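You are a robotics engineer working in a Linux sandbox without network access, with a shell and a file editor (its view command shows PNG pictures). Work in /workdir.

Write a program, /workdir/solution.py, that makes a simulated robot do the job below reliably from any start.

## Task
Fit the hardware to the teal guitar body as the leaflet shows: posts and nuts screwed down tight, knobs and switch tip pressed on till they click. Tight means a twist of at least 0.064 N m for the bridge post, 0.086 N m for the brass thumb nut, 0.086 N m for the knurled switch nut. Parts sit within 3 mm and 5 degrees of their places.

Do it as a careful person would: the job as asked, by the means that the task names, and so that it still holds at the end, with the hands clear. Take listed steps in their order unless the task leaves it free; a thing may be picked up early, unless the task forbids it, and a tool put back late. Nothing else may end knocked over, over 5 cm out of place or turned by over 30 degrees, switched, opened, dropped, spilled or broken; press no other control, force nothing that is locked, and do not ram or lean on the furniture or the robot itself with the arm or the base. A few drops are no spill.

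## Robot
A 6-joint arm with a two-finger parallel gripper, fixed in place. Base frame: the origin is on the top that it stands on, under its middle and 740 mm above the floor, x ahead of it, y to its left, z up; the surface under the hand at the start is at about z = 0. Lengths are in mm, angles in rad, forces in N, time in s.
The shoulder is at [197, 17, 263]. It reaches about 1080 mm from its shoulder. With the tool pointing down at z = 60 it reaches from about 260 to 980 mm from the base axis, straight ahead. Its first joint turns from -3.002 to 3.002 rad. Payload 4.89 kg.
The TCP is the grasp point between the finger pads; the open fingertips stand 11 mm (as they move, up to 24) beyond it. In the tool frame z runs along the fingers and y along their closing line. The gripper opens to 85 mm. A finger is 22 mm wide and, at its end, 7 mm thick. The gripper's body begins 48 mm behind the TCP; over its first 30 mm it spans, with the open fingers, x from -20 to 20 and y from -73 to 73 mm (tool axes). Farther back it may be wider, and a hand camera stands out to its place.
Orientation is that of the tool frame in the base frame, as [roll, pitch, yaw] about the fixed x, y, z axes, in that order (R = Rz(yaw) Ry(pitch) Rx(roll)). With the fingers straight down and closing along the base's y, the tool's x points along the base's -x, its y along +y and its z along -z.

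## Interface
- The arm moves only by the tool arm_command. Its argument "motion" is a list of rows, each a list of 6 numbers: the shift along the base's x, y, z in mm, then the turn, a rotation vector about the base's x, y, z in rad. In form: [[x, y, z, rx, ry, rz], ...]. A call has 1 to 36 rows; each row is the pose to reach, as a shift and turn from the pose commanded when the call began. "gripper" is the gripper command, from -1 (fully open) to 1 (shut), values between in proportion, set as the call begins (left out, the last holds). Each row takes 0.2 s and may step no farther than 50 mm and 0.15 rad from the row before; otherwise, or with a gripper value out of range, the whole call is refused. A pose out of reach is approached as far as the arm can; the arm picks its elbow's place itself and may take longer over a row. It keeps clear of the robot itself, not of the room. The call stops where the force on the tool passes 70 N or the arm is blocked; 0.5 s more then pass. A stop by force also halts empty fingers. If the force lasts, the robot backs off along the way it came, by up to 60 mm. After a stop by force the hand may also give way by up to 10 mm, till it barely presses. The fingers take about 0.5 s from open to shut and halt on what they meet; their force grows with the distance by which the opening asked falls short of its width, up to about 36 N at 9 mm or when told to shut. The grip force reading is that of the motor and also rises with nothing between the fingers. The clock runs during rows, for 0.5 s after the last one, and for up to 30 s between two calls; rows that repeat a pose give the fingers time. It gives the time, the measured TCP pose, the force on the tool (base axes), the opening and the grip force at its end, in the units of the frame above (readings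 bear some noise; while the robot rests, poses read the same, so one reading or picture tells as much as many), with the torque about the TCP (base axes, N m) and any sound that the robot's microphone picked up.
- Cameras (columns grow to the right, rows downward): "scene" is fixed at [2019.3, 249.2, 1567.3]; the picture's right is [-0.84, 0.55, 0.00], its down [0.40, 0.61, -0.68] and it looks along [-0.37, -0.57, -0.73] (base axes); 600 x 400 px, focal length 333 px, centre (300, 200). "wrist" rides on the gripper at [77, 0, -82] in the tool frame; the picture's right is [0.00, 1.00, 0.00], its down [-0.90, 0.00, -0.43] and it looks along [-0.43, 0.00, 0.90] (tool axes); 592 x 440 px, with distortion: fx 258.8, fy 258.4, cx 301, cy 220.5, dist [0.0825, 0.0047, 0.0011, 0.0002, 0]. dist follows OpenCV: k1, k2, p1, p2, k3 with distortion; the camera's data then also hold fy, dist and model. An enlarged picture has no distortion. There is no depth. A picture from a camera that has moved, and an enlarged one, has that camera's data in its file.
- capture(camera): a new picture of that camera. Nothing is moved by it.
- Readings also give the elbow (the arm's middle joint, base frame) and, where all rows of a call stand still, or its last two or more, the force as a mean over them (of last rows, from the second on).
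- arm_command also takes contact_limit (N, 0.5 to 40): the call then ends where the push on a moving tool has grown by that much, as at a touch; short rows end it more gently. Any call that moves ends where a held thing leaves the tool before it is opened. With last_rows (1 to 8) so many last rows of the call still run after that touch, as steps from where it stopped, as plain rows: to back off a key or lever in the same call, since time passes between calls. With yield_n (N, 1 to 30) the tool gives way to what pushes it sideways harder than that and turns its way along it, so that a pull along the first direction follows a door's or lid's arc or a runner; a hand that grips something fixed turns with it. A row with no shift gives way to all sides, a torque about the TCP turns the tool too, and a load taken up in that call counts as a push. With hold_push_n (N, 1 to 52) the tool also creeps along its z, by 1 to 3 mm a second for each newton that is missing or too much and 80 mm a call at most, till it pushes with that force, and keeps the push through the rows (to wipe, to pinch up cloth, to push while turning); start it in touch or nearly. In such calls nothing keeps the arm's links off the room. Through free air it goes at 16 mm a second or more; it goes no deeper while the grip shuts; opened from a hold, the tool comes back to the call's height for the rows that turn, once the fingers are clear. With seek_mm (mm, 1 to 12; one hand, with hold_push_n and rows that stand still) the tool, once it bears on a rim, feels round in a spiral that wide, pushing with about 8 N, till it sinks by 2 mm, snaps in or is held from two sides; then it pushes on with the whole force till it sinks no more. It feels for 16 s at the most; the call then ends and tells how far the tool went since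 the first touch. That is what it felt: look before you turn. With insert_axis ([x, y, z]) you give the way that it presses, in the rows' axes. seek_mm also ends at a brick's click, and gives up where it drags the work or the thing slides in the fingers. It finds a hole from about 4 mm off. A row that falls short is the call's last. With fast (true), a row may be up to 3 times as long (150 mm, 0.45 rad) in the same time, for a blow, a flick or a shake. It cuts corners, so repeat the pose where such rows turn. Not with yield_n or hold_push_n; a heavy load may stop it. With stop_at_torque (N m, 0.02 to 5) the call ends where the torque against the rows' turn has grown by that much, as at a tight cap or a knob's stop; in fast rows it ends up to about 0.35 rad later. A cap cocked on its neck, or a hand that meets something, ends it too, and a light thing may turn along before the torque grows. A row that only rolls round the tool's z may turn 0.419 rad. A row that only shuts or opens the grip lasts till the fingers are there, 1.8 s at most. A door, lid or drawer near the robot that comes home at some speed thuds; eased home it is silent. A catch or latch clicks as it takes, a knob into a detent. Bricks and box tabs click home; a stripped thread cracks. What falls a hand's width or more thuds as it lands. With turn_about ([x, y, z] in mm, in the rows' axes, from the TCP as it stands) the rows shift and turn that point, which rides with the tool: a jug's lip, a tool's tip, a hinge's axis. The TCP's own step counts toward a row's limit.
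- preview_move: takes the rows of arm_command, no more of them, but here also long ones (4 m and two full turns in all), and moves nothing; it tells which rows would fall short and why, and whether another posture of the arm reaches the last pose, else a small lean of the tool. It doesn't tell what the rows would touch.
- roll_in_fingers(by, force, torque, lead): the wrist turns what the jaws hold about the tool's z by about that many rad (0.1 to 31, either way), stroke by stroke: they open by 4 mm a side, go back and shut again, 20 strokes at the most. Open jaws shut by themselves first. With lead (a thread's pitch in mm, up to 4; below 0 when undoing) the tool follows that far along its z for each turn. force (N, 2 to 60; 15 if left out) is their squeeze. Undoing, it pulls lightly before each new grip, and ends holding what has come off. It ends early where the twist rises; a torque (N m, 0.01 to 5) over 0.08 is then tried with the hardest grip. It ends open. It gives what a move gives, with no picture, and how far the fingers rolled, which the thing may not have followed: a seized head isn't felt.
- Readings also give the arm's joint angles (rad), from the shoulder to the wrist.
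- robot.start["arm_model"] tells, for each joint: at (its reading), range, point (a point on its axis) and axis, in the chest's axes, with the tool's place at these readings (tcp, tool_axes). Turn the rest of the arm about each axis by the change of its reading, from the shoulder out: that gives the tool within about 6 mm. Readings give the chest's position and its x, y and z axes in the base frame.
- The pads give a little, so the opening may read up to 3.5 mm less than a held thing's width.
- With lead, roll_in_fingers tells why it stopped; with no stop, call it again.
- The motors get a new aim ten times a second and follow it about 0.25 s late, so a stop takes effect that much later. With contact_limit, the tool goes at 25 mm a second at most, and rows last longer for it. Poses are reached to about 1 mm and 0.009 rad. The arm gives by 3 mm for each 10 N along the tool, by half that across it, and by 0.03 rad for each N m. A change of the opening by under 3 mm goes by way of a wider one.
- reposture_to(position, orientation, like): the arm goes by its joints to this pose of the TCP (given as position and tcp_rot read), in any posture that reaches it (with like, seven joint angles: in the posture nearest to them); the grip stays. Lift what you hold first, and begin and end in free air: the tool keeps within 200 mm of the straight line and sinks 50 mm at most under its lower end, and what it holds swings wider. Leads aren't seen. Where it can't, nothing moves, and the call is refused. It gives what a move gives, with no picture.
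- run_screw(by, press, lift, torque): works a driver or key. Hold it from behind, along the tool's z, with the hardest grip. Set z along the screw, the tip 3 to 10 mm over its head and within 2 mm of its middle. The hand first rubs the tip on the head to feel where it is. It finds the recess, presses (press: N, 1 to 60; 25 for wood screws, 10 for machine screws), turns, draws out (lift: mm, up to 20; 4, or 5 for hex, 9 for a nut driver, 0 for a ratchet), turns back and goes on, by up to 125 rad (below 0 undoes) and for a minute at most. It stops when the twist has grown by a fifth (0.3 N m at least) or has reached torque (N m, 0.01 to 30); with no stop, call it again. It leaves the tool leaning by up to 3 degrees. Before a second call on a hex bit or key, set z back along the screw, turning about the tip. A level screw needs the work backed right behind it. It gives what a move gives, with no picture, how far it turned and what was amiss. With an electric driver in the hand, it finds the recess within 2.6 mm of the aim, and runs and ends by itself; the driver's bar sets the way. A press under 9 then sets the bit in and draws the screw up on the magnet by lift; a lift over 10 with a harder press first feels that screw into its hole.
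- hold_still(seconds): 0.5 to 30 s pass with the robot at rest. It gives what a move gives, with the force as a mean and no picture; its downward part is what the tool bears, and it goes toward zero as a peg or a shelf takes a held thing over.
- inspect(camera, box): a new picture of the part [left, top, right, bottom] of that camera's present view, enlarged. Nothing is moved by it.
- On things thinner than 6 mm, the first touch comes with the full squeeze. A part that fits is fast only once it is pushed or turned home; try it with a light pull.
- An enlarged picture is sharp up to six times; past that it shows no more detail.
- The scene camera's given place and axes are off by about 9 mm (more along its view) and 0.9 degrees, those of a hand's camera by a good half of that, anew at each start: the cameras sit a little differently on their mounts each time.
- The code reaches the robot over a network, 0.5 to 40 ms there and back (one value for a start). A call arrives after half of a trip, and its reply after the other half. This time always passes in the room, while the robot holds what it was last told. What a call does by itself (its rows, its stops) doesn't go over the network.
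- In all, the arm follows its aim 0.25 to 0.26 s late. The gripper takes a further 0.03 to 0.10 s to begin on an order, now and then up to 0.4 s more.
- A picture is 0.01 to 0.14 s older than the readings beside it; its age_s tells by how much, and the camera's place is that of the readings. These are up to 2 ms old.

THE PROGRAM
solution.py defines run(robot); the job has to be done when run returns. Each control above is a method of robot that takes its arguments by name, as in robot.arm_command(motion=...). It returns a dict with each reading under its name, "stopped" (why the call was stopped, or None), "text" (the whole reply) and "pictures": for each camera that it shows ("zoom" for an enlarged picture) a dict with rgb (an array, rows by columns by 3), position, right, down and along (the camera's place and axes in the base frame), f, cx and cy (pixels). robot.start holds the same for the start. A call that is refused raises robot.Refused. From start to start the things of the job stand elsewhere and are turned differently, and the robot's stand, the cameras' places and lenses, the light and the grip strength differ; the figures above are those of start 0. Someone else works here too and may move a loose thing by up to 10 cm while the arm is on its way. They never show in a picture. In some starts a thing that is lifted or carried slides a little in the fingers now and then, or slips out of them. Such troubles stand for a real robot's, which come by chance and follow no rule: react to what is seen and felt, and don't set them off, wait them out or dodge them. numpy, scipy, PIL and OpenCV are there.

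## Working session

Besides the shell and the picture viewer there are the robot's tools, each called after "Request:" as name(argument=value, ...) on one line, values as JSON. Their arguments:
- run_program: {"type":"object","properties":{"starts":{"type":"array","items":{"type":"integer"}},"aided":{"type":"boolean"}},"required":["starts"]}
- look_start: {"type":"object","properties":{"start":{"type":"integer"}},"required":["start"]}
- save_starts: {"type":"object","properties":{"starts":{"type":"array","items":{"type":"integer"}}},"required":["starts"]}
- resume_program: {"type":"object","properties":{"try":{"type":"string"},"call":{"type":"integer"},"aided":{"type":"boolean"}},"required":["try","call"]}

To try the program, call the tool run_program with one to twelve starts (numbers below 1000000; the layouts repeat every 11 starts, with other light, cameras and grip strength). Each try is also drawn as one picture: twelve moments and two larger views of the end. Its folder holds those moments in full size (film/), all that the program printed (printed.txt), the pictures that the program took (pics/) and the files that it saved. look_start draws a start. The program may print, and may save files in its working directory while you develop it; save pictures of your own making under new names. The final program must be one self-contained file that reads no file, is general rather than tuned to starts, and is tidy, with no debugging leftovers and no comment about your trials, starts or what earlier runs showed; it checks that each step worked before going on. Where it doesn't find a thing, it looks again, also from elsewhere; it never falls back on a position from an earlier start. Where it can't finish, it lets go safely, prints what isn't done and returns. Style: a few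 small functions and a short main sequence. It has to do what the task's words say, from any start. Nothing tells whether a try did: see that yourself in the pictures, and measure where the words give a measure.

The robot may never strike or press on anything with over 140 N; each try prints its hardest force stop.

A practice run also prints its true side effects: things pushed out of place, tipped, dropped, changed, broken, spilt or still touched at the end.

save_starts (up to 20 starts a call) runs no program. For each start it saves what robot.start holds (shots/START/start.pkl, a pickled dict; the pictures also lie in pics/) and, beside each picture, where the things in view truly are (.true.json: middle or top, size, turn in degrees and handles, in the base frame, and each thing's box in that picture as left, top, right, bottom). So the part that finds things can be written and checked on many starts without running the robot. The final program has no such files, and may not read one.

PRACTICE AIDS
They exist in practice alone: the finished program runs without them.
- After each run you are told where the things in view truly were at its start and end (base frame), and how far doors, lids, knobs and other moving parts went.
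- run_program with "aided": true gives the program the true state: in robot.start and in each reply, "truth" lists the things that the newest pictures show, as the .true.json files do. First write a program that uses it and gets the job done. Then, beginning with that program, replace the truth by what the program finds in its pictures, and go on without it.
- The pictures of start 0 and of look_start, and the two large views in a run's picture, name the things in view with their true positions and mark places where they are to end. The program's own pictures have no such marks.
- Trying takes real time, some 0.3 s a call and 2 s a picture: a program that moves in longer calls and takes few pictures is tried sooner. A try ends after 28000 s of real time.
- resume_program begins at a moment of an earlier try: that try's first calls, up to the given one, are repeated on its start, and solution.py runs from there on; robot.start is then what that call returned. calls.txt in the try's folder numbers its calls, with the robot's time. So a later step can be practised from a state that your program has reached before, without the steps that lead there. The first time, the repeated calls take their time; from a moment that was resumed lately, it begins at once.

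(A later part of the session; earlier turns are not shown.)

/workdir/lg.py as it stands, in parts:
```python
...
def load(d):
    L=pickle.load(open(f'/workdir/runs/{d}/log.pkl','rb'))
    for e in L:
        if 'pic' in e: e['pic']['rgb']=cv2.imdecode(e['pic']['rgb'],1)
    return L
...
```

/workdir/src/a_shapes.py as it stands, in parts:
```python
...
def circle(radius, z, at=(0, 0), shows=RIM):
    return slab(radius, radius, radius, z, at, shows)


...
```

```bash
cd /workdir && cat src/f_pick.py src/g_place.py; cat build.py hook.py dv.sh pp.sh vw.py lg.py
```

```text
# ---------------------------------------------------------------- picking up

SLACK = 7.0     # how much wider than a part the fingers open
HOVER = 60.0    # height from which a part is measured


def grip_pose(kind, turn, tilt, offset):
    """The hand's pose in a part's frame. A tilted hand holds the part near the pads' lower corner."""
    corner = 11 * max(0.0, 1 - tilt / 0.75)
    return (frame(yaw=turn) @ frame((offset + corner, 0, kind.grip), 0, tilt)
            @ frame((-11, 0, finger_reach(kind.size[1]))))


def awkwardness(arm, bench, pose):
    """Low where the camera, or the wrist of a tilted hand, is on the knobs' side of the body, away from
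    the leaflet. Infinite where the wrist is too near the robot or too far from it."""
    if not 225 < norm(carry(pose, (0, 0, 242))[:2] - arm.axis) < 900:
        return np.inf
    tilt = tilt_of(pose)
    away = yaw_of(bench.body) + (np.pi / 2 if tilt < 0.15 else -np.pi / 2)
    return 12 * tilt + abs(wrap(yaw_of(pose) - away))


def plan_grip(arm, bench, thing):
    """The easiest grip on a thing that the arm reaches and that has room for the fingers."""
    kind, options = thing.kind, []
    turns = np.radians(np.arange(0, 360, 15 if kind.round else 180))
    for turn, tilt, offset in product(turns, (0, 0.2, 0.4, 0.6, 0.75), (0,) if kind.round else (0, -10, 10, -20, 20)):
        hold = grip_pose(kind, turn, tilt, offset)
        cost = awkwardness(arm, bench, thing.pose @ hold) + abs(offset) / 8
        if np.isfinite(cost):
            room = bench.room(thing, carry(thing.pose @ hold, np.vstack(hand_hull(kind.size[1] + SLACK))))
            options.append((cost + 2 * max(0, 5 - room) + 30 * (room < 1), hold))
    for n,(cost, hold) in enumerate(sorted(options, key=lambda option: option[0])[:60]):
        goal = thing.pose @ hold
        if arm.reaches(arm.route(raised(goal, HOVER)) + [goal]):
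            print('  grip',n,round(cost,1),'yaw',round(np.degrees(yaw_of(goal))),'tilt',round(tilt_of(goal),2),hold[:3,3])  # dev
            return hold
    raise Trouble("there is no way to grip it")


def measure(arm, kind, guess, reach):
    """The pose of a part that lies near the guess, from a close picture."""
    shot = arm.shoot(carry(guess, (0, 0, kind.face)), 1.35 * kind.size[0] + 2.5 * reach + 5)
    yaws = [0] if kind.round else np.radians(np.arange(-10, 11, 2))
    rough, _ = search(shot, kind, guess, reach, yaws, 0.3 if kind.round else 0.7)[0]
    pose, share = fit(shot, kind.edges, rough, kind.free)
    d=inv(guess)@pose; print('  measure',d[:3,3],round(np.degrees(yaw_of(d)),2),round(share,2))  # dev
    if share < 0.5:
        raise Trouble("it is not where it was expected")
    return pose


def pick(arm, bench, thing):
    """Take a thing and lift it. Returns its pose in the hand."""
    kind, hold = thing.kind, plan_grip(arm, bench, thing)
    arm.grip(kind.size[1] + SLACK)
    arm.move(*arm.route(raised(thing.pose @ hold, HOVER)))
    pose = measure(arm, kind, thing.pose, 12)
    arm.settle(raised(pose @ hold, kind.size[2] - kind.grip + 5), 2)
    if arm.sink(pose @ hold, 8, 4) > 2:
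        raise Trouble("the fingers met something on their way down")
    measure(arm, kind, pose, 2)
    arm.grip(0)
    print('  width',arm.width,arm.force,arm.pose[:3,3]-(pose@hold)[:3,3])  # dev
    if not -4 < arm.width - kind.size[1] < 1.5:
        raise Trouble("the fingers did not close on it")
    held = inv(arm.pose) @ measure(arm, kind, frame(pose[:3, 3], yaw_of(arm.pose)), 3)
    arm.lift(30)
    return held
# ---------------------------------------------------------------- fitting

TWIST = 0.15    # N m to which posts and nuts are tightened


@dataclass(eq=False)
class Seat:
    kind: Kind
    at: tuple           # in the body's frame
    entry: float        # height of the part's underside when it meets its mate
    rests: float        # when it has gone as far as it goes freely
    home: float         # and in the end
    lead: float = 0.0   # pitch of its thread
    clicks: bool = False


SEATS = [
    *(Seat(POST, at, 44, 37, 32, lead=1.25) for at in BUSHINGS),
    Seat(TAILPIECE, (-46, 0), 64, 46, 46),
    *(Seat(THUMB_NUT, at, 64, 63.5, 58, lead=1.0) for at in STUDS),
    Seat(JACK_CUP, JACK, TOP, 22, 22),
    Seat(BRIDGE, (0, 0), 62, 50, 50),
    Seat(DISC, SWITCH, 52, TOP, TOP),
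    Seat(SWITCH_NUT, SWITCH, 52, 50, 44, lead=1.0),
    *(Seat(kind, at, TOP, 32, 32) for kind, at in zip((SILVER_PICKUP, SLIM_PICKUP, BLACK_PICKUP), CAVITIES)),
    *(Seat(kind, at, 54, TOP, TOP) for kind, at in zip((WIDE_RING, SLIM_RING, WIDE_RING), CAVITIES)),
    Seat(TIP, SWITCH, 68.7, 62, 59, clicks=True),
    *(Seat(KNOB, at, 56.2, 48, 45, clicks=True) for at in POTS),
]


def plan_turn(arm, bench, seat, held):
    """The yaw on the body that the part is to have: the easiest for a round one, else the nearest to its own."""
    def hand(turn):
        return bench.body @ frame((*seat.at, seat.home), turn) @ inv(held)

    if seat.kind.round:
        turns = sorted(np.radians(np.arange(0, 360, 15)), key=lambda turn: awkwardness(arm, bench, hand(turn)))
    else:
        turns = sorted((np.pi / 2, -np.pi / 2), key=lambda turn: abs(wrap(yaw_of(hand(turn)) - yaw_of(arm.pose))))
    for turn in turns:
        if arm.reaches(arm.route(raised(hand(turn), HOVER)) + [hand(turn)]):
            return turn
    raise Trouble("its seat is out of reach")


def in_hand(arm, kind, held):
    """The part's pose in the hand, where it may have slid."""
    if arm.width < kind.size[1] - 4:
        raise Trouble("it slipped out of the fingers")
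    pose = arm.pose @ held
    shot = arm.shoot(carry(pose, (0, 0, kind.face)), 1.35 * kind.size[0] + 15)
    seen, share = fit(shot, kind.edges, pose, kind.free, 1.0)
    print('  in hand',held[:3,3],change_of(inv(pose)@seen),round(share,2),arm.width)  # dev
    if share > 0.6 and norm(seen[:3, 3] - pose[:3, 3]) < 0.3:
        return inv(arm.pose) @ seen
    for free in ((X,Y,Z), (X,Y,Z,PITCH)):  # dev
        p,s=fit(shot,kind.edges,pose,free,3); print('  SLID',change_of(inv(pose)@p),round(s,2))  # dev
    guesses = [pose @ frame((x, 0, z), 0, tilt) for x, z, tilt in product((-4, 0, 4), (-6, -3, 0), (-0.15, 0, 0.15))]
    seen, share = max((fit(shot, kind.edges, guess, (X, Z, PITCH), 2.5) for guess in guesses), key=lambda found: found[1])
    print('  SLID best',change_of(inv(pose)@seen),round(share,2))  # dev
    if share < 0.5:
        raise Trouble("it has turned in the fingers")
    return inv(arm.pose) @ seen


def sight_seat(arm, bench, seat, held):
    """The body's pose as it shows from beside the seat, past the held part."""
    shot = arm.shoot(carry(bench.body, (*seat.at, TOP)), 200)
    shot.hide(carry(arm.pose @ held, seat.kind.hull))
    body, share = fit(shot, bench.marks, bench.body, (X, Y), 2.0)
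    print('  body',change_of(inv(bench.body)@body)[:2],round(share,2))  # dev
    if share < 0.4 or norm(body[:3, 3] - bench.body[:3, 3]) > 2:
        raise Trouble("the body has moved")
    return body


def insert(arm, bench, seat, held):
    """Bring the held part to its seat and let it down onto its mate. Returns the part's pose there."""
    kind, turn = seat.kind, plan_turn(arm, bench, seat, held)
    summit = 68.7 if seat.at == SWITCH else seat.entry
    view = bench.body @ frame((*seat.at, summit + 40), turn) @ frame((20 + 25 * tilt_of(arm.pose), 0, 0)) @ inv(held)
    arm.move(*arm.route(view))
    held = in_hand(arm, kind, held)
    target = sight_seat(arm, bench, seat, held) @ frame((*seat.at, 0), turn)
    hand = target @ inv(held)

    def tell(tag):  # dev
        p=inv(target)@arm.pose@held; print('  ',tag,p[:3,3],arm.force,arm.reply['wrist_torque'],arm.width,(arm.stopped or '')[:40])  # dev
    arm.move(raised(hand, summit + 10))
    arm.settle(raised(hand, seat.entry + 2), 3)
    tell('above')  # dev
    lowest = max(seat.rests - 1.5, TOP + 1 - kind.grip + (2 if kind is DISC else 0)) if kind in (DISC, JACK_CUP) else seat.rests - 1.5
    short = arm.sink(raised(hand, lowest), 10, 1.2)
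    tell('sunk')  # dev
    if short > 3.5:
        print('  STUCK')  # dev
        raise Trouble("it did not go onto its mate")
    if seat.clicks:
        for force in (15,25,35):
            arm.sink(raised(hand, seat.home - force/3), force, 0.7)
            tell('pressed')  # dev
            if 'click' in arm.text: break
    return target


def screw_down(arm, seat, target):
    """Turn a part that sits on its thread till it is tight."""
    kind = seat.kind
    if tilt_of(arm.pose) > 0.05:
        arm.grip(kind.size[1] + SLACK)
        hand = raised(frame(target[:3, 3], yaw_of(target) + np.pi), seat.rests) @ grip_pose(kind, 0, 0, 0)
        arm.lift(40)
        arm.move(raised(hand, 40))
        arm.settle(raised(hand, 12), 2)
        arm.sink(hand, 8, 3)
    for _ in range(6):
        arm.note(arm.robot.roll_in_fingers(by=20, force=20, torque=TWIST, lead=seat.lead))
        print('  rolled',arm.reply['fingers rolled'],(inv(target)@arm.pose)[:3,3]-grip_pose(kind,0,0,0)[:3,3],arm.stopped)  # dev
        if arm.stopped and "twist" in arm.stopped:
            return
    raise Trouble("it did not get tight")


def check(arm, bench, seat, target):
    """Look whether the part is home. Returns its pose in the body's frame."""
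    home = raised(target, seat.home)
    arm.move(raised(frame(arm.aim[:3, 3], yaw_of(arm.aim), tilt_of(arm.aim)), 45), step=12)
    pose = measure(arm, seat.kind, home, 4)
    if norm(pose[:3, 3] - home[:3, 3]) > 1.8 or abs(yaw_of(inv(home) @ pose)) > 0.05:
        raise Trouble("it is not home")
    return frame((*seat.at, seat.home)) if seat.kind.round else inv(bench.body) @ pose


def install(arm, bench, seat):
    kind = seat.kind
    if not bench.all(kind):
        bench.survey()
    if not bench.all(kind):
        raise Trouble("it was not found")
    thing = bench.all(kind)[0]
    held = pick(arm, bench, thing)
    bench.things.remove(thing)
    target = insert(arm, bench, seat, held)
    if seat.lead:
        screw_down(arm, seat, target)
    else:
        arm.grip(kind.size[1] + SLACK)
    bench.mount(Thing(kind, check(arm, bench, seat, target)))


def run(robot):
    arm = Arm(robot)
    bench = Bench(arm, calibrate(arm, find_body(arm)), [seat.kind for seat in SEATS])
    print('body',bench.body[:3,3],np.degrees(yaw_of(bench.body)))  # dev
    for seat in SEATS:
        if not _wanted(seat): continue  # dev
        for _ in range(2):
            print(seat.kind.name, seat.at, arm.reply['clock'])  # dev
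            try:
                install(arm, bench, seat)
                break
            except Trouble as trouble:
                print("TROUBLE", trouble)
                arm.shoot(carry(arm.pose,(0,0,-30)),150)  # dev
                arm.grip(max(arm.width, seat.kind.size[1]) + SLACK)
                arm.lift(80)
                arm.shoot(carry(arm.pose,(0,0,-100)),250)  # dev
                bench.things = []
import sys,glob,re
src=''.join(open(f).read().rstrip('\n')+'\n\n\n' for f in sorted(glob.glob('/workdir/src/*.py'))).rstrip('\n')+'\n'
if sys.argv[1]=='final':
    src=''.join(l for l in src.splitlines(True) if not l.rstrip().endswith('# dev'))
else:
    only=sys.argv[2] if len(sys.argv)>2 else 'range(20)'
    src+='\n\n'+open('/workdir/hook.py').read()+f'\ndef _wanted(seat): return [s is seat for s in SEATS].index(True) in {only}\n'
open('/workdir/solution.py','w').write(src)


# ======== development hooks
import pickle as _pk, time as _tm
np.set_printoptions(precision=2,suppress=True,linewidth=200)
_LOG=[]
_shoot=Arm.shoot
def _shoot2(self,point,span):
    rob=self.robot
    class W:
        def inspect(s,**k):
            s.r=rob.inspect(**k); return s.r
    self.robot=w=W()
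    try: shot=_shoot(self,point,span)
    finally: self.robot=rob
    p=dict(w.r['pictures']['zoom']); p['rgb']=cv2.imencode('.png',p['rgb'])[1]
    import sys
    f=sys._getframe(1); tag=f.f_code.co_name+'<'+f.f_back.f_code.co_name
    _LOG.append(dict(pic=p,hand=self.pose.copy(),mount=self.mount.copy(),point=np.array(point),span=span,truth=w.r.get('truth'),tag=tag,clock=self.reply['clock'],width=self.width))
    shot.idx=len(_LOG)-1
    return shot
Arm.shoot=_shoot2
_run=run
def run(robot):
    try: _run(robot)
    finally:
        _pk.dump(_LOG,open('log.pkl','wb')); print('\n'*1+'.'*1500)
_STD={'clock','position','tcp_rot','ft_force','mean force','wrist_torque','grip_width','grip_force','joint angles','elbow','chest position','chest axes',"joints allow a turn about the tool's z of",'fingers rolled','strokes','stopped'}
_note=Arm.note
def _note2(self,reply):
    _note(self,reply)
    if reply.get('clock',0)>0:
        for l in reply['text'].splitlines():
            if l.split(':')[0] not in _STD and 'force on the tool changed' not in l: print('   >>',reply['clock'],l[:150])
Arm.note=_note2
python /workdir/build.py dev && python - <<F
s=open('/workdir/solution.py').read()
i=s.index('# ======== development hooks')
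open('/workdir/solution.py','w').write(s[:i]+open('/workdir/$1').read()+'\n'+s[i:])
F
grep -v -E "^(\.\.\.|survey)" /workdir/runs/$1/printed.txt | cut -c1-${2:-150}
from lg import *
# usage: vw.py run cols scale [from to]
L=load(sys.argv[1]); ims=[]
lo,hi=(int(sys.argv[4]),int(sys.argv[5])) if len(sys.argv)>4 else (0,9999)
for i,e in enumerate(L):
    if 'pic' not in e or not lo<=i<=hi or (len(sys.argv)<=4 and 'look' in e['tag']): continue
    im=e['pic']['rgb'].copy(); cv2.putText(im,f"{i} {e['tag']}",(5,25),0,0.8,(255,255,0),2); ims.append(im)
grid(ims,int(sys.argv[2]),scale=float(sys.argv[3]))
import pickle,cv2,numpy as np,glob,sys
def build():
    src=''.join(open(f).read() for f in sorted(glob.glob('/workdir/src/*.py')))
    import types
    m=types.ModuleType('sol'); sys.modules['sol']=m
    exec(compile(src,'sol','exec'),m.__dict__); return m
def load(d):
    L=pickle.load(open(f'/workdir/runs/{d}/log.pkl','rb'))
    for e in L:
        if 'pic' in e: e['pic']['rgb']=cv2.imdecode(e['pic']['rgb'],1)
    return L
def grid(ims,cols,f='v/a.png',scale=1):
    ims=[cv2.resize(i,None,fx=scale,fy=scale,interpolation=cv2.INTER_AREA) for i in ims]
    h=max(i.shape[0] for i in ims);w=max(i.shape[1] for i in ims)
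    ims=[cv2.copyMakeBorder(i,0,h-i.shape[0],0,w-i.shape[1],0) for i in ims]
    while len(ims)%cols: ims.append(ims[0]*0)
    cv2.imwrite('/workdir/'+f,np.vstack([np.hstack(ims[i:i+cols]) for i in range(0,len(ims),cols)])[...,::-1])
np.set_printoptions(precision=2,suppress=True,linewidth=200)
```

```bash
cd /workdir && ls runs | tail -30; ls runs/020_start0; bash pp.sh 020_start0 | head -80; python - <<'E'
import pickle
t=pickle.load(open('truth.pkl','rb'))
print(type(t), list(t)[:30])
E
```

```text
002_start1
004_start0
005_start0
006_start0
007_start0
008_start0
009_start0
009_start8
010_start0
011_start0
012_start0
012_start1
012_start10
012_start2
012_start3
012_start4
012_start5
012_start6
012_start7
012_start8
012_start9
013_start0
014_start0
015_start0
016_start0
017_start0
018_start0
019_start0
020_start0
020_start4
calls.txt
film
film.png
log.pkl
pics
printed.txt
solution.py
body [ 310.22 -480.02    0.19] 89.97236220990519
bridge post (0, 37) 37.8
  grip 0 0.0 yaw 180 tilt -0.0 [ 0.    0.   37.22]
  measure [ 0.15 -0.31  0.  ] -0.0 0.74
  measure [ 0.11 -0.03  0.  ] -0.0 0.86
  width 17.6 [0.1  0.24 0.12] [ 0.61 -1.46  1.58]
  measure [0.16 1.41 0.  ] -0.0 0.8
  in hand [  0.92   0.01 -38.8 ] [-0.08  0.08  0.   -0.    0.    0.  ] 0.73 17.6
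  body [-0.03 -0.11] 0.83
   above [-0.38 -0.11 46.01] [0.11 0.   0.1 ] [0.02, -0.04, 0.03] 17.6 
   sunk [ 0.08 -0.37 36.91] [ 0.  -0.4  0.5] [-0.03, -0.02, -0.01] 17.6 stopped in row 10: the force on the tool
  rolled 19.722 [-0.57 -0.34 33.39] None
  rolled 5.637 [ 0.03 -0.54 32.59] the twist at the wrist rose to the torque asked for
  measure [ 0.23 -0.32  0.  ] 0.0 0.74
bridge post (0, -37) 240.0
  grip 0 0.0 yaw 180 tilt -0.0 [ 0.    0.   37.22]
  measure [-0.07 -0.73  0.  ] -0.0 0.77
  measure [0.19 0.02 0.  ] -0.0 0.85
  width 17.5 [-0.01 -0.13  0.14] [ 0.69  0.59 -0.92]
  measure [-0.25 -0.65  0.  ] -0.0 0.84
  in hand [  0.44   0.07 -36.3 ] [ 0.02 -0.    0.   -0.    0.   -0.  ] 0.92 17.5
  body [ 0.28 -0.2 ] 0.85
   above [-0.4  -0.07 46.31] [ 0.03 -0.04 -0.17] [-0.04, -0.01, -0.02] 17.5 
   sunk [ 0.08 -0.35 36.91] [-0.4 -0.7  0.8] [-0.01, 0.0, -0.05] 17.5 stopped in row 10: the force on the tool
  rolled 19.548 [-0.47  0.14 31.79] None
  rolled 5.445 [ 0.13 -0.16 30.99] the twist at the wrist rose to the torque asked for
  measure [-0.08 -0.72  0.  ] 0.0 0.67
tailpiece (-46, 0) 367.6
  grip 0 0.3 yaw 161 tilt -0.0 [ 0.    0.   26.69]
  measure [ 0.05 -0.07  0.  ] -0.06 0.94
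  measure [-0.17 -0.07  0.  ] 0.05 0.71
  width 18.9 [-0.11 -0.05  0.45] [ 0.94 -0.61  0.41]
  measure [0.04 0.25 0.  ] -0.18 0.67
  in hand [  1.18   0.07 -27.1 ] [ 0.  0.  0. -0. -0.  0.] 0.64 18.9
  body [ 0.88 -0.71] 0.82
   above [ 0.44  0.44 66.21] [-0.12 -0.15 -0.87] [-0.02, 0.02, -0.04] 18.9 
   sunk [ 0.57  0.79 63.51] [0.8 0.8 0.5] [0.02, -0.03, -0.03] 18.9 stopped in row 6: the force on the tool 
  STUCK
TROUBLE it did not go onto its mate
tailpiece (-46, 0) 396.9
   >> 520.6 the upper arm leant on something, up to 80 N
   >> 520.6 hardest press of base, trunk or arm so far: 79 N
   >> 520.6 stops so far: 1
   >> 520.6 stopped in row 23: the arm was blocked (upper arm on something outside); the commanded pose is now the measured one
TROUBLE a move ended early (stopped in row 23: the arm was blocked (upper arm on something outside); the commanded pose is now the measured one)
   >> 522.2 hardest press of base, trunk or arm so far: 79 N
   >> 522.2 stops so far: 1
   >> 524.2 the upper arm leant on something, up to 98 N
   >> 524.2 hardest press of base, trunk or arm so far: 97 N
   >> 524.2 stops so far: 2
   >> 524.2 stopped in row 4: the arm was blocked (upper arm on something outside); the commanded pose is now the measured one

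Traceback (most recent call last):
  File "solution.py", line 884, in run
    install(arm, bench, seat)
    ~~~~~~~^^^^^^^^^^^^^^^^^^
  File "solution.py", line 861, in install
    bench.survey()
    ~~~~~~~~~~~~^^
  File "solution.py", line 626, in survey
    self.scan(spot, [(kind, level) for kind in self.missing() for level in {kind.rest, 0}])
    ~~~~~~~~~^^^^^^^^^^^^^^^^^^^^^^^^^^^^^^^^^^^^^^^^^^^^^^^^^^^^^^^^^^^^^^^^^^^^^^^^^^^^^^
  File "solution.py", line 604, in scan
    shot = self.arm.look(point, 330, 390)
  File "solution.py", line 485, in look
    self.move(*way)
    ~~~~~~~~~^^^^^^
  File "solution.py", line 442, in move
    raise Trouble(f"a move ended early ({self.stopped or 'out of reach'})")
<run_path>.Trouble: a move ended early (stopped in row 23: the arm was blocked (upper arm on something outside); the commanded pose is now the measure

During handling of the above exception, another exception occurred:

Traceback (most recent call last):
  File "solution.py", line 919, in run
    try: _run(robot)
<class 'dict'> [0, 1, 2, 3, 4, 5, 6, 7, 8, 9, 10]
```

View /workdir/start0/pics/000_scene.png

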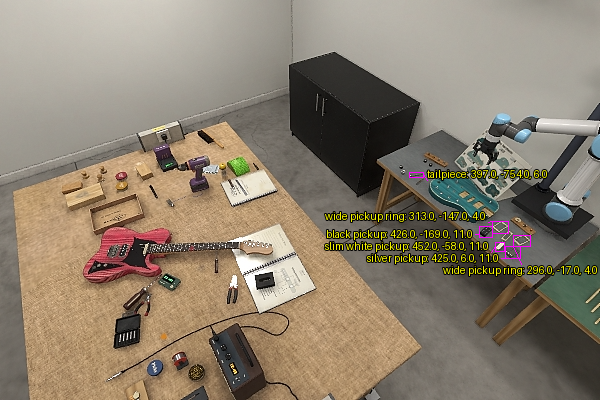

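```bash
cd /workdir && python - <<'E'
import pickle,json
t=pickle.load(open('truth.pkl','rb'))
x=t[0]
print(type(x))
if isinstance(x,dict):
    for k,v in list(x.items())[:40]: print(k,v)
else:
    for v in x: print(v)
E
cat runs/020_start0/calls.txt | tail -30 | cut -c1-200
```

```text
<class 'list'>
{'name': 'black pickup', 'centre': [426.0, -169.0, 11.0], 'size': [38.0, 70.0, 22.0], 'yaw': 95.0, 'tilt': 0, 'foot_top_z': [0.0, 22.0]}
{'name': 'wide pickup ring', 'centre': [313.0, -147.0, 4.0], 'size': [46.0, 88.0, 7.0], 'yaw': 88.0, 'tilt': 0, 'foot_top_z': [0.0, 7.0]}
{'name': 'slim white pickup', 'centre': [452.0, -58.0, 11.0], 'size': [18.0, 70.0, 22.0], 'yaw': 97.0, 'tilt': 0, 'foot_top_z': [0.0, 22.0]}
{'name': 'slim pickup ring', 'centre': [341.0, -82.0, 4.0], 'size': [26.0, 88.0, 7.0], 'yaw': 97.0, 'tilt': 0, 'foot_top_z': [0.0, 7.0]}
{'name': 'silver pickup', 'centre': [425.0, 6.0, 11.0], 'size': [38.0, 70.0, 22.0], 'yaw': 87.0, 'tilt': 0, 'foot_top_z': [0.0, 22.0]}
{'name': 'wide pickup ring', 'centre': [296.0, -17.0, 4.0], 'size': [46.0, 88.0, 7.0], 'yaw': 82.0, 'tilt': 0, 'foot_top_z': [0.0, 7.0]}
{'name': 'saddle bridge', 'centre': [423.0, -689.0, 6.0], 'size': [13.0, 88.0, 12.0], 'yaw': 98.0, 'tilt': 0, 'foot_top_z': [0.0, 13.0]}
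{'name': 'tailpiece', 'centre': [397.0, -754.0, 6.0], 'size': [19.0, 101.0, 12.0], 'yaw': 71.0, 'tilt': 0, 'foot_top_z': [0.0, 12.0]}
{'name': 'jack cup', 'centre': [465.0, -813.0, 13.0], 'size': [29.0, 29.0, 25.0], 'yaw': 116.0, 'tilt': 0, 'foot_top_z': [0.0, 25.0]}
{'name': 'switch disc', 'centre': [190.0, -116.0, 21.0], 'size': [33.0, 33.0, 2.0], 'yaw': 86.0, 'tilt': 0, 'foot_top_z': [20.0, 22.0]}
{'name': 'bridge post', 'centre': [154.0, -767.0, 19.0], 'size': [18.0, 18.0, 30.0], 'yaw': 99.0, 'tilt': 0, 'foot_top_z': [4.0, 34.0]}
{'name': 'bridge post', 'centre': [147.0, -726.0, 19.0], 'size': [18.0, 18.0, 30.0], 'yaw': 99.0, 'tilt': 0, 'foot_top_z': [4.0, 34.0]}
{'name': 'brass thumb nut', 'centre': [160.0, -809.0, 21.0], 'size': [16.0, 15.0, 10.0], 'yaw': 99.0, 'tilt': 0, 'foot_top_z': [16.0, 26.0]}
{'name': 'control knob', 'centre': [304.0, -681.0, 8.0], 'size': [24.0, 24.0, 16.0], 'yaw': 89.0, 'tilt': 0, 'foot_top_z': [0.0, 16.0]}
{'name': 'control knob', 'centre': [233.0, -769.0, 8.0], 'size': [24.0, 24.0, 16.0], 'yaw': 112.0, 'tilt': 0, 'foot_top_z': [0.0, 16.0]}
{'name': 'control knob', 'centre': [231.0, -822.0, 8.0], 'size': [24.0, 24.0, 16.0], 'yaw': 54.0, 'tilt': 0, 'foot_top_z': [0.0, 16.0]}
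{'name': 'brass thumb nut', 'centre': [167.0, -850.0, 21.0], 'size': [16.0, 15.0, 10.0], 'yaw': 99.0, 'tilt': 0, 'foot_top_z': [16.0, 26.0]}
137 482.4 s arm_command
138 487.0 s arm_command
139 487.0 s inspect
140 487.9 s preview_move
141 491.0 s arm_command
142 491.0 s inspect
143 492.0 s preview_move
144 494.3 s arm_command
145 494.3 s inspect
146 495.3 s preview_move
147 498.0 s arm_command
148 498.0 s inspect
149 498.9 s preview_move
150 501.3 s arm_command
151 501.3 s inspect
152 502.2 s preview_move
153 506.7 s arm_command
154 506.8 s inspect
155 507.6 s preview_move
156 510.2 s arm_command
157 510.3 s inspect
158 511.2 s preview_move
159 513.8 s arm_command
160 513.8 s inspect
161 514.7 s preview_move
162 514.8 s preview_move
163 520.6 s arm_command
164 520.6 s inspect
165 522.2 s arm_command
166 524.2 s arm_command
```

```bash
cd /workdir && ls shots; ls shots/0 shots/0/pics; ls runs/012_start0; cat det3.py; python - <<'E'
import pickle,json
s=pickle.load(open('shots/0/start.pkl','rb'))
print(s.keys())
print(s['arm_model'])
E
```

```text
0
1
10
100
1000
1001
1002
1003
1004
11
12
15
19
2
22
26
3
30
33
4
44
5
55
6
7
8
9
shots/0:
pics
start.pkl

shots/0/pics:
000_scene.json
000_scene.png
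000_scene.true.json
000_wrist.json
000_wrist.png
000_wrist.true.json
calls.txt
film
film.png
log.pkl
pics
printed.txt
solution.py
from lg import *
import time
S=build(); from sol import *
T=pickle.load(open('truth.pkl','rb'))
kinds={POST:2,THUMB_NUT:2,TAILPIECE:1,BRIDGE:1,JACK_CUP:1,DISC:1,SWITCH_NUT:1,TIP:1,KNOB:4,SILVER_PICKUP:1,BLACK_PICKUP:1,SLIM_PICKUP:1,WIDE_RING:2,SLIM_RING:1,POST_HOLDER:1,SWITCH_HOLDER:1}
for n in map(int,sys.argv[1:]):
    L=load(f'012_start{n}'); t0=time.time(); C=[]
    for i,e in enumerate(L):
        if e['span']!=360: continue
        shot=Shot(e['pic'],e['hand']@e['mount'])
        for k in kinds: C+=recognise(shot,k,e['point'],210,k.rest)
    keep=[];rej=[]
    for c in sorted(C,key=lambda c:-c.merit):
        if any(c.overlaps(o) for o in keep):
            if not any(o.kind is c.kind and norm(o.pose[:3,3]-c.pose[:3,3])<3 for o in keep): rej.append(c)
        else: keep.append(c)
    print(n,round(time.time()-t0),'s',len(keep))
    for k,cnt in kinds.items():
        m=[round(c.merit,2) for c in keep if c.kind is k]
        if len(m)!=cnt or min(m)<1.45: print('   ',k.name,m)
    print('   rej',[(c.kind.name,round(c.merit,2),[ (o.kind.name,round(o.merit,2)) for o in keep if o.overlaps(c)]) for c in rej if c.merit>1.35])
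dict_keys(['stopped', 'text', 'clock', 'position', 'tcp_rot', 'ft_force', 'wrist_torque', 'grip_width', 'grip_force', 'joint angles', 'elbow', 'chest position', 'chest axes', 'pictures', 'arm_model'])
{'at': [-1.45019, 0.04311, 0.0, 1.93889, 1.98217, 1.5708, -1.45037], 'range': [[-2.96706, 2.96706], [-1.65806, 1.95477], [0.0, 0.0], [0.03491, 2.86234], [-1.15192, 4.76475], [-2.96706, 2.96706], [-3.05433, 3.05433]], 'point': [[60.0, 0.0, 0.0], [197.0, 16.6, 0.0], [197.0, 16.6, 0.0], [69.2, -17.4, 424.6], [112.4, -374.1, 267.9], [238.4, -358.8, 267.9], [250.5, -458.1, 167.9]], 'axis': [[0.0, 0.0, 1.0], [0.9927, 0.1203, 0.0], [0.0, 0.0, 0.0], [0.9927, 0.1203, 0.0], [-0.9927, -0.1203, 0.0], [-0.1203, 0.9927, 0.0], [0.0, 0.0, -1.0]], 'slides': [False, False, False, False, False, False, False], 'tcp': [250.5, -458.1, 25.9], 'tool_axes': [[-1.0, -0.0002, 0.0], [-0.0002, 1.0, 0.0], [0.0, 0.0, -1.0]]}
```

```bash
cd /workdir && cat > plotlay.py <<'E'
import pickle,json,numpy as np,cv2,glob
T=pickle.load(open('truth.pkl','rb'))
names=set()
for n in range(11):
    for t in T[n]: names.add(t['name'])
print(names)
for n in range(11):
    print(n,len(T[n]),[(t['name'],t['centre'],t['yaw'],t['size']) for t in T[n] if any(k in t['name'] for k in('body','leaf','table','holder'))])
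E
python plotlay.py; cat shots/0/pics/000_scene.true.json | head -50; for n in 0 1 2 3 4 5 6 7 8 9 10; do head -3 runs/012_start$n/printed.txt | cut -c1-200; done
```

```text
{'switch parts holder', 'slim pickup ring', 'brass thumb nut', 'teal guitar body', 'knurled switch nut', 'bridge post', 'post holder', 'tailpiece', 'switch disc', 'black pickup', 'slim white pickup', 'wide pickup ring', 'saddle bridge', 'control knob', 'silver pickup', 'jack cup', 'leaflet', 'switch tip'}
0 17 []
1 24 [('teal guitar body', [312.0, -429.0, 35.0], 90.0, [410.0, 309.0, 69.0]), ('switch parts holder', [181.0, -77.0, 12.0], 89.0, [140.0, 48.0, 24.0]), ('leaflet', [17.0, -484.0, 133.0], 97.0, [420.0, 193.0, 265.0]), ('post holder', [120.0, -771.0, 11.0], 71.0, [176.0, 48.0, 21.0])]
2 24 [('teal guitar body', [312.0, -429.0, 35.0], 90.0, [410.0, 309.0, 69.0]), ('leaflet', [-7.0, -422.0, 133.0], 77.0, [420.0, 193.0, 265.0]), ('post holder', [113.0, -767.0, 11.0], 110.0, [176.0, 48.0, 21.0]), ('switch parts holder', [175.0, -71.0, 12.0], 76.0, [140.0, 48.0, 24.0])]
3 12 [('teal guitar body', [312.0, -429.0, 34.0], 90.0, [410.0, 309.0, 69.0]), ('switch parts holder', [191.0, -81.0, 12.0], 117.0, [140.0, 48.0, 24.0]), ('leaflet', [-14.0, -484.0, 133.0], 65.0, [420.0, 193.0, 265.0])]
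4 23 [('teal guitar body', [479.0, 262.0, 35.0], 180.0, [410.0, 309.0, 69.0]), ('post holder', [710.0, 58.0, 11.0], -177.0, [176.0, 48.0, 21.0]), ('leaflet', [392.0, -20.0, 133.0], 180.0, [420.0, 193.0, 265.0]), ('switch parts holder', [139.0, 153.0, 12.0], -175.0, [140.0, 48.0, 24.0])]
5 16 []
6 19 []
7 16 [('leaflet', [-4.0, -498.0, 133.0], 77.0, [420.0, 193.0, 265.0])]
8 24 [('teal guitar body', [479.0, 262.0, 35.0], 180.0, [410.0, 309.0, 69.0]), ('post holder', [813.0, 112.0, 11.0], 165.0, [176.0, 48.0, 21.0]), ('leaflet', [388.0, -63.0, 133.0], 162.0, [420.0, 193.0, 265.0]), ('switch parts holder', [152.0, 168.0, 12.0], -178.0, [140.0, 48.0, 24.0])]
9 17 []
10 23 [('teal guitar body', [312.0, -429.0, 35.0], 90.0, [410.0, 309.0, 69.0]), ('post holder', [250.0, -801.0, 11.0], 84.0, [176.0, 48.0, 21.0]), ('leaflet', [-6.0, -438.0, 133.0], 80.0, [420.0, 193.0, 265.0]), ('switch parts holder', [182.0, -50.0, 12.0], 112.0, [140.0, 48.0, 24.0])]
{"time_s": 0.0, "things": [{"name": "black pickup", "centre": [426.0, -169.0, 11.0], "size": [38.0, 70.0, 22.0], "yaw": 95.0, "tilt": 0, "foot_top_z": [0.0, 22.0], "box": [479, 226, 492, 237]}, {"name": "wide pickup ring", "centre": [313.0, -147.0, 4.0], "size": [46.0, 88.0, 7.0], "yaw": 88.0, "tilt": 0, "foot_top_z": [0.0, 7.0], "box": [492, 221, 508, 233]}, {"name": "slim white pickup", "centre": [452.0, -58.0, 11.0], "size": [18.0, 70.0, 22.0], "yaw": 97.0, "tilt": 0, "foot_top_z": [0.0, 22.0], "box": [495, 242, 504, 251]}, {"name": "slim pickup ring", "centre": [341.0, -82.0, 4.0], "size": [26.0, 88.0, 7.0], "yaw": 97.0, "tilt": 0, "foot_top_z": [0.0, 7.0]}, {"name": "silver pickup", "centre": [425.0, 6.0, 11.0], "size": [38.0, 70.0, 22.0], "yaw": 87.0, "tilt": 0, "foot_top_z": [0.0, 22.0], "box": [505, 246, 520, 258]}, {"name":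 "wide pickup ring", "centre": [296.0, -17.0, 4.0], "size": [46.0, 88.0, 7.0], "yaw": 82.0, "tilt": 0, "foot_top_z": [0.0, 7.0], "box": [513, 235, 530, 246]}, {"name": "saddle bridge", "centre": [423.0, -689.0, 6.0], "size": [13.0, 88.0, 12.0], "yaw": 98.0, "tilt": 0, "foot_top_z": [0.0, 13.0]}, {"name": "tailpiece", "centre": [397.0, -754.0, 6.0], "size": [19.0, 101.0, 12.0], "yaw": 71.0, "tilt": 0, "foot_top_z": [0.0, 12.0], "box": [409, 172, 423, 177]}, {"name": "jack cup", "centre": [465.0, -813.0, 13.0], "size": [29.0, 29.0, 25.0], "yaw": 116.0, "tilt": 0, "foot_top_z": [0.0, 25.0]}, {"name": "switch disc", "centre": [190.0, -116.0, 21.0], "size": [33.0, 33.0, 2.0], "yaw": 86.0, "tilt": 0, "foot_top_z": [20.0, 22.0]}, {"name": "bridge post", "centre": [154.0, -767.0, 19.0], "size": [18.0, 18.0, 30.0], "yaw": 99.0, "tilt": 0, "foot_top_z": [4.0, 34.0]}, {"name": "bridge post", "centre": [147.0, -726.0, 19.0], "size": [18.0, 18.0, 30.0], "yaw": 99.0, "tilt": 0, "foot_top_z": [4.0, 34.0]}, {"name": "brass thumb nut", "centre": [160.0, -809.0, 21.0], "size": [16.0, 15.0, 10.0], "yaw": 99.0, "tilt": 0, "foot_top_z": [16.0, 26.0]}, {"name": "control knob", "centre": [304.0, -681.0, 8.0], "size": [24.0, 24.0, 16.0], "yaw": 89.0, "tilt": 0, "foot_top_z": [0.0, 16.0]}, {"name": "control knob", "centre": [233.0, -769.0, 8.0], "size": [24.0, 24.0, 16.0], "yaw": 112.0, "tilt": 0, "foot_top_z": [0.0, 16.0]}, {"name": "control knob", "centre": [231.0, -822.0, 8.0], "size": [24.0, 24.0, 16.0], "yaw": 54.0, "tilt": 0, "foot_top_z": [0.0, 16.0]}]}rough [ 314.99 -481.68    0.  ] 89.99999999999999
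body [ 310.33 -479.96    0.06] 89.98386235907402 mount [-1.06 -0.7  -1.86] [ 0.15 -0.43  0.26]
(-290, 150) True 0.20200126845588434
rough [ 306.79 -485.68    0.  ] 89.99999999999999
body [ 310.22 -479.87   -0.1 ] 89.99394296198153 mount [ 2.2   1.98 -5.67] [0.53 0.35 0.12]
(-290, 150) True 0.20200126845588434
rough [ 302.79 -477.58    0.  ] 89.99999999999999
body [ 310.31 -479.99   -0.22] 90.2396939261926 mount [ 1.5   5.11 -7.15] [-0.36 -0.01  0.11]
(-290, 150) True 0.19700708612004547
rough [ 306.66 -265.41    0.  ] -87.99999999999999
Traceback (most recent call last):
rough [523.11 253.75   0.  ] 180.0
body [530.23 259.95  -0.06] -179.81244280863652 mount [0.84 5.15 2.63] [-0.29 -0.21 -0.62]
(-290, 150) True 0.20100126251928355
Traceback (most recent call last):
rough [ 306.79 -477.78    0.  ] 89.99999999999999
body [ 310.34 -480.03   -0.2 ] 90.35755941257362 mount [ 1.47  1.13 12.34] [ 0.1  -0.04 -0.52]
(-290, 150) True 0.2000000341946617
Traceback (most recent call last):
rough [535.01 261.85   0.  ] 180.0
body [529.95 259.71  -0.33] 179.65152070914132 mount [ 1.48 -2.81 -0.93] [0.09 0.44 0.29]
(-290, 150) True 0.20100003435634917
rough [ 310.89 -485.58    0.  ] 89.99999999999999
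body [ 310.2  -479.84   -0.14] 89.97057046863205 mount [-3.09 -1.02 -2.45] [ 0.37  0.53 -0.07]
(-290, 150) True 0.19900715424159723
rough [ 302.69 -477.68    0.  ] 89.99999999999999
body [ 310.32 -480.     -0.22] 90.38382845350391 mount [-0.2   3.35 12.35] [ 0.28  0.36 -0.61]
(-290, 150) True 0.19900024577592967
```

```bash
cd /workdir && cat > plotlay.py <<'E'
import pickle,json,numpy as np,cv2,glob
T=pickle.load(open('truth.pkl','rb'))
def rect(im,c,size,yaw,col,f,th=1):
    a=np.radians(yaw); R=np.array([[np.cos(a),-np.sin(a)],[np.sin(a),np.cos(a)]])
    p=np.array([[1,1],[1,-1],[-1,-1],[-1,1]])*np.array(size[:2])/2@R.T+c[:2]
    cv2.polylines(im,[np.array([f(q) for q in p],np.int32)],True,col,th)
im=np.full((800,1300,3),255,np.uint8)
def px(q): return (int(600+q[0]),int(500-q[1]))
for x in range(-600,701,100): cv2.line(im,px((x,-300)),px((x,500)),(230,230,230)); cv2.putText(im,str(x),px((x,-290)),0,0.4,(0,0,0))
for y in range(-300,501,100): cv2.line(im,px((-600,y)),px((700,y)),(230,230,230)); cv2.putText(im,str(y),px((-595,y)),0,0.4,(0,0,0))
for n in range(11):
    o,y=((530,260),180) if n in(4,8) else ((310.2,-480),90)
    a=np.radians(y); R=np.array([[np.cos(a),-np.sin(a)],[np.sin(a),np.cos(a)]])
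    f=lambda q: px((np.array(q[:2])-o)@R)
    cv2.circle(im,f((60,0)),8,(255,0,0),-1); cv2.circle(im,f((0,0)),4,(255,0,0),-1)
    for t in T[n]:
        col={'leaflet':(0,160,0),'teal guitar body':(160,160,0)}.get(t['name'],(0,100,200) if 'holder' in t['name'] else (0,0,0) if n not in (4,8) else (0,0,255))
        rect(im,np.array(t['centre']),t['size'],t['yaw'],col,f)
cv2.imwrite('v/a.png',im)
E
python plotlay.py
```

```text
(no output)
```

View /workdir/v/a.png

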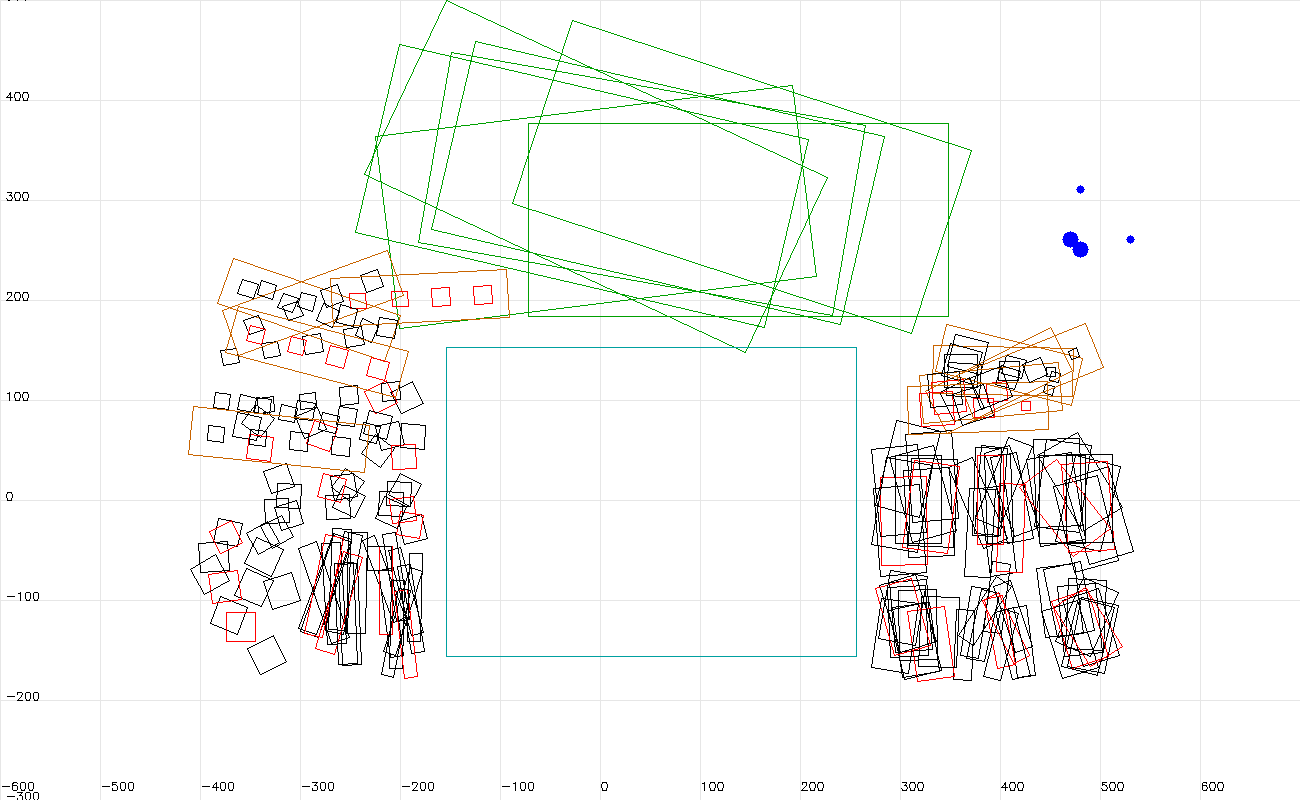

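View /workdir/runs/020_start0/film.png

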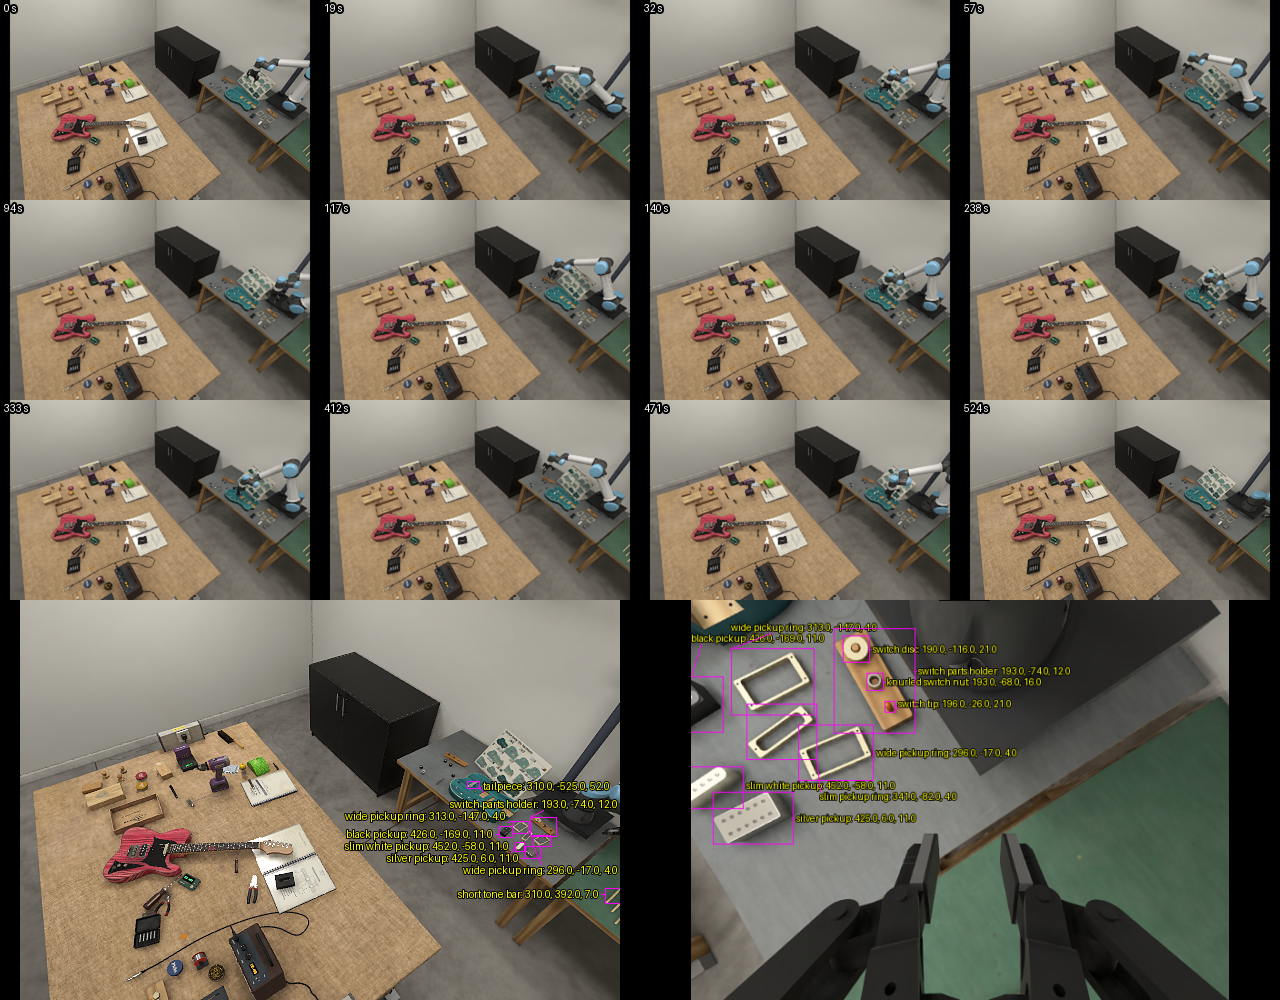

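View /workdir/runs/020_start4/film.png

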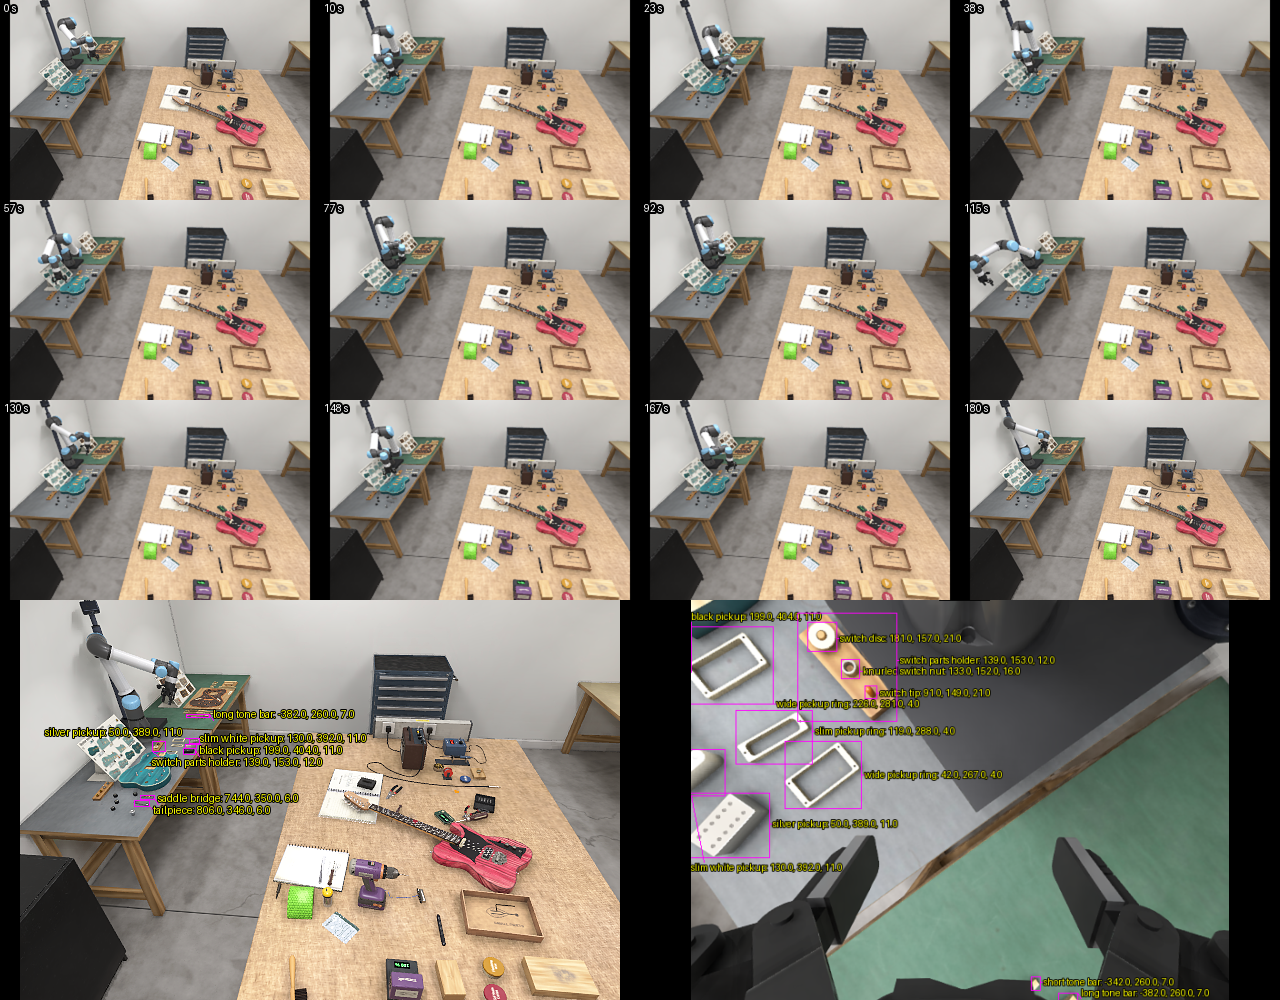

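```bash
cd /workdir && python - <<'E'
import cv2,numpy as np,json
ims=[]
for n in range(11):
    im=cv2.imread(f'shots/{n}/pics/000_scene.png'); c=json.load(open(f'shots/{n}/pics/000_scene.json'))
    if n==0: print(c)
    P,r,d,a=(np.array(c[k]) for k in('position','right','down','along'))
    def px(p):
        q=np.array(p)-P; return np.array([q@r/(q@a)*c['f']+c['cx'],q@d/(q@a)*c['f']+c['cy']])
    m=px((60,0,250)); s=160*c['f']/333
    M=np.array([[2,0,200-2*m[0]],[0,2,170-2*m[1]]],float)
    o=cv2.warpAffine(im,M,(400,340),flags=cv2.INTER_CUBIC); cv2.putText(o,str(n),(5,20),0,0.7,(0,255,255),2)
    ims.append(o)
ims.append(ims[0]*0)
cv2.imwrite('v/a.png',np.vstack([np.hstack(ims[i:i+4]) for i in (0,4,8)]))
E
```

```text
{'position': [2019.3, 249.2, 1567.3], 'right': [-0.8361, 0.5486, 0.0], 'down': [0.4018, 0.6124, -0.6808], 'along': [-0.3735, -0.5692, -0.7325], 'f': 332.8, 'cx': 300.0, 'cy': 200.0, 'age_s': 0.034}
```

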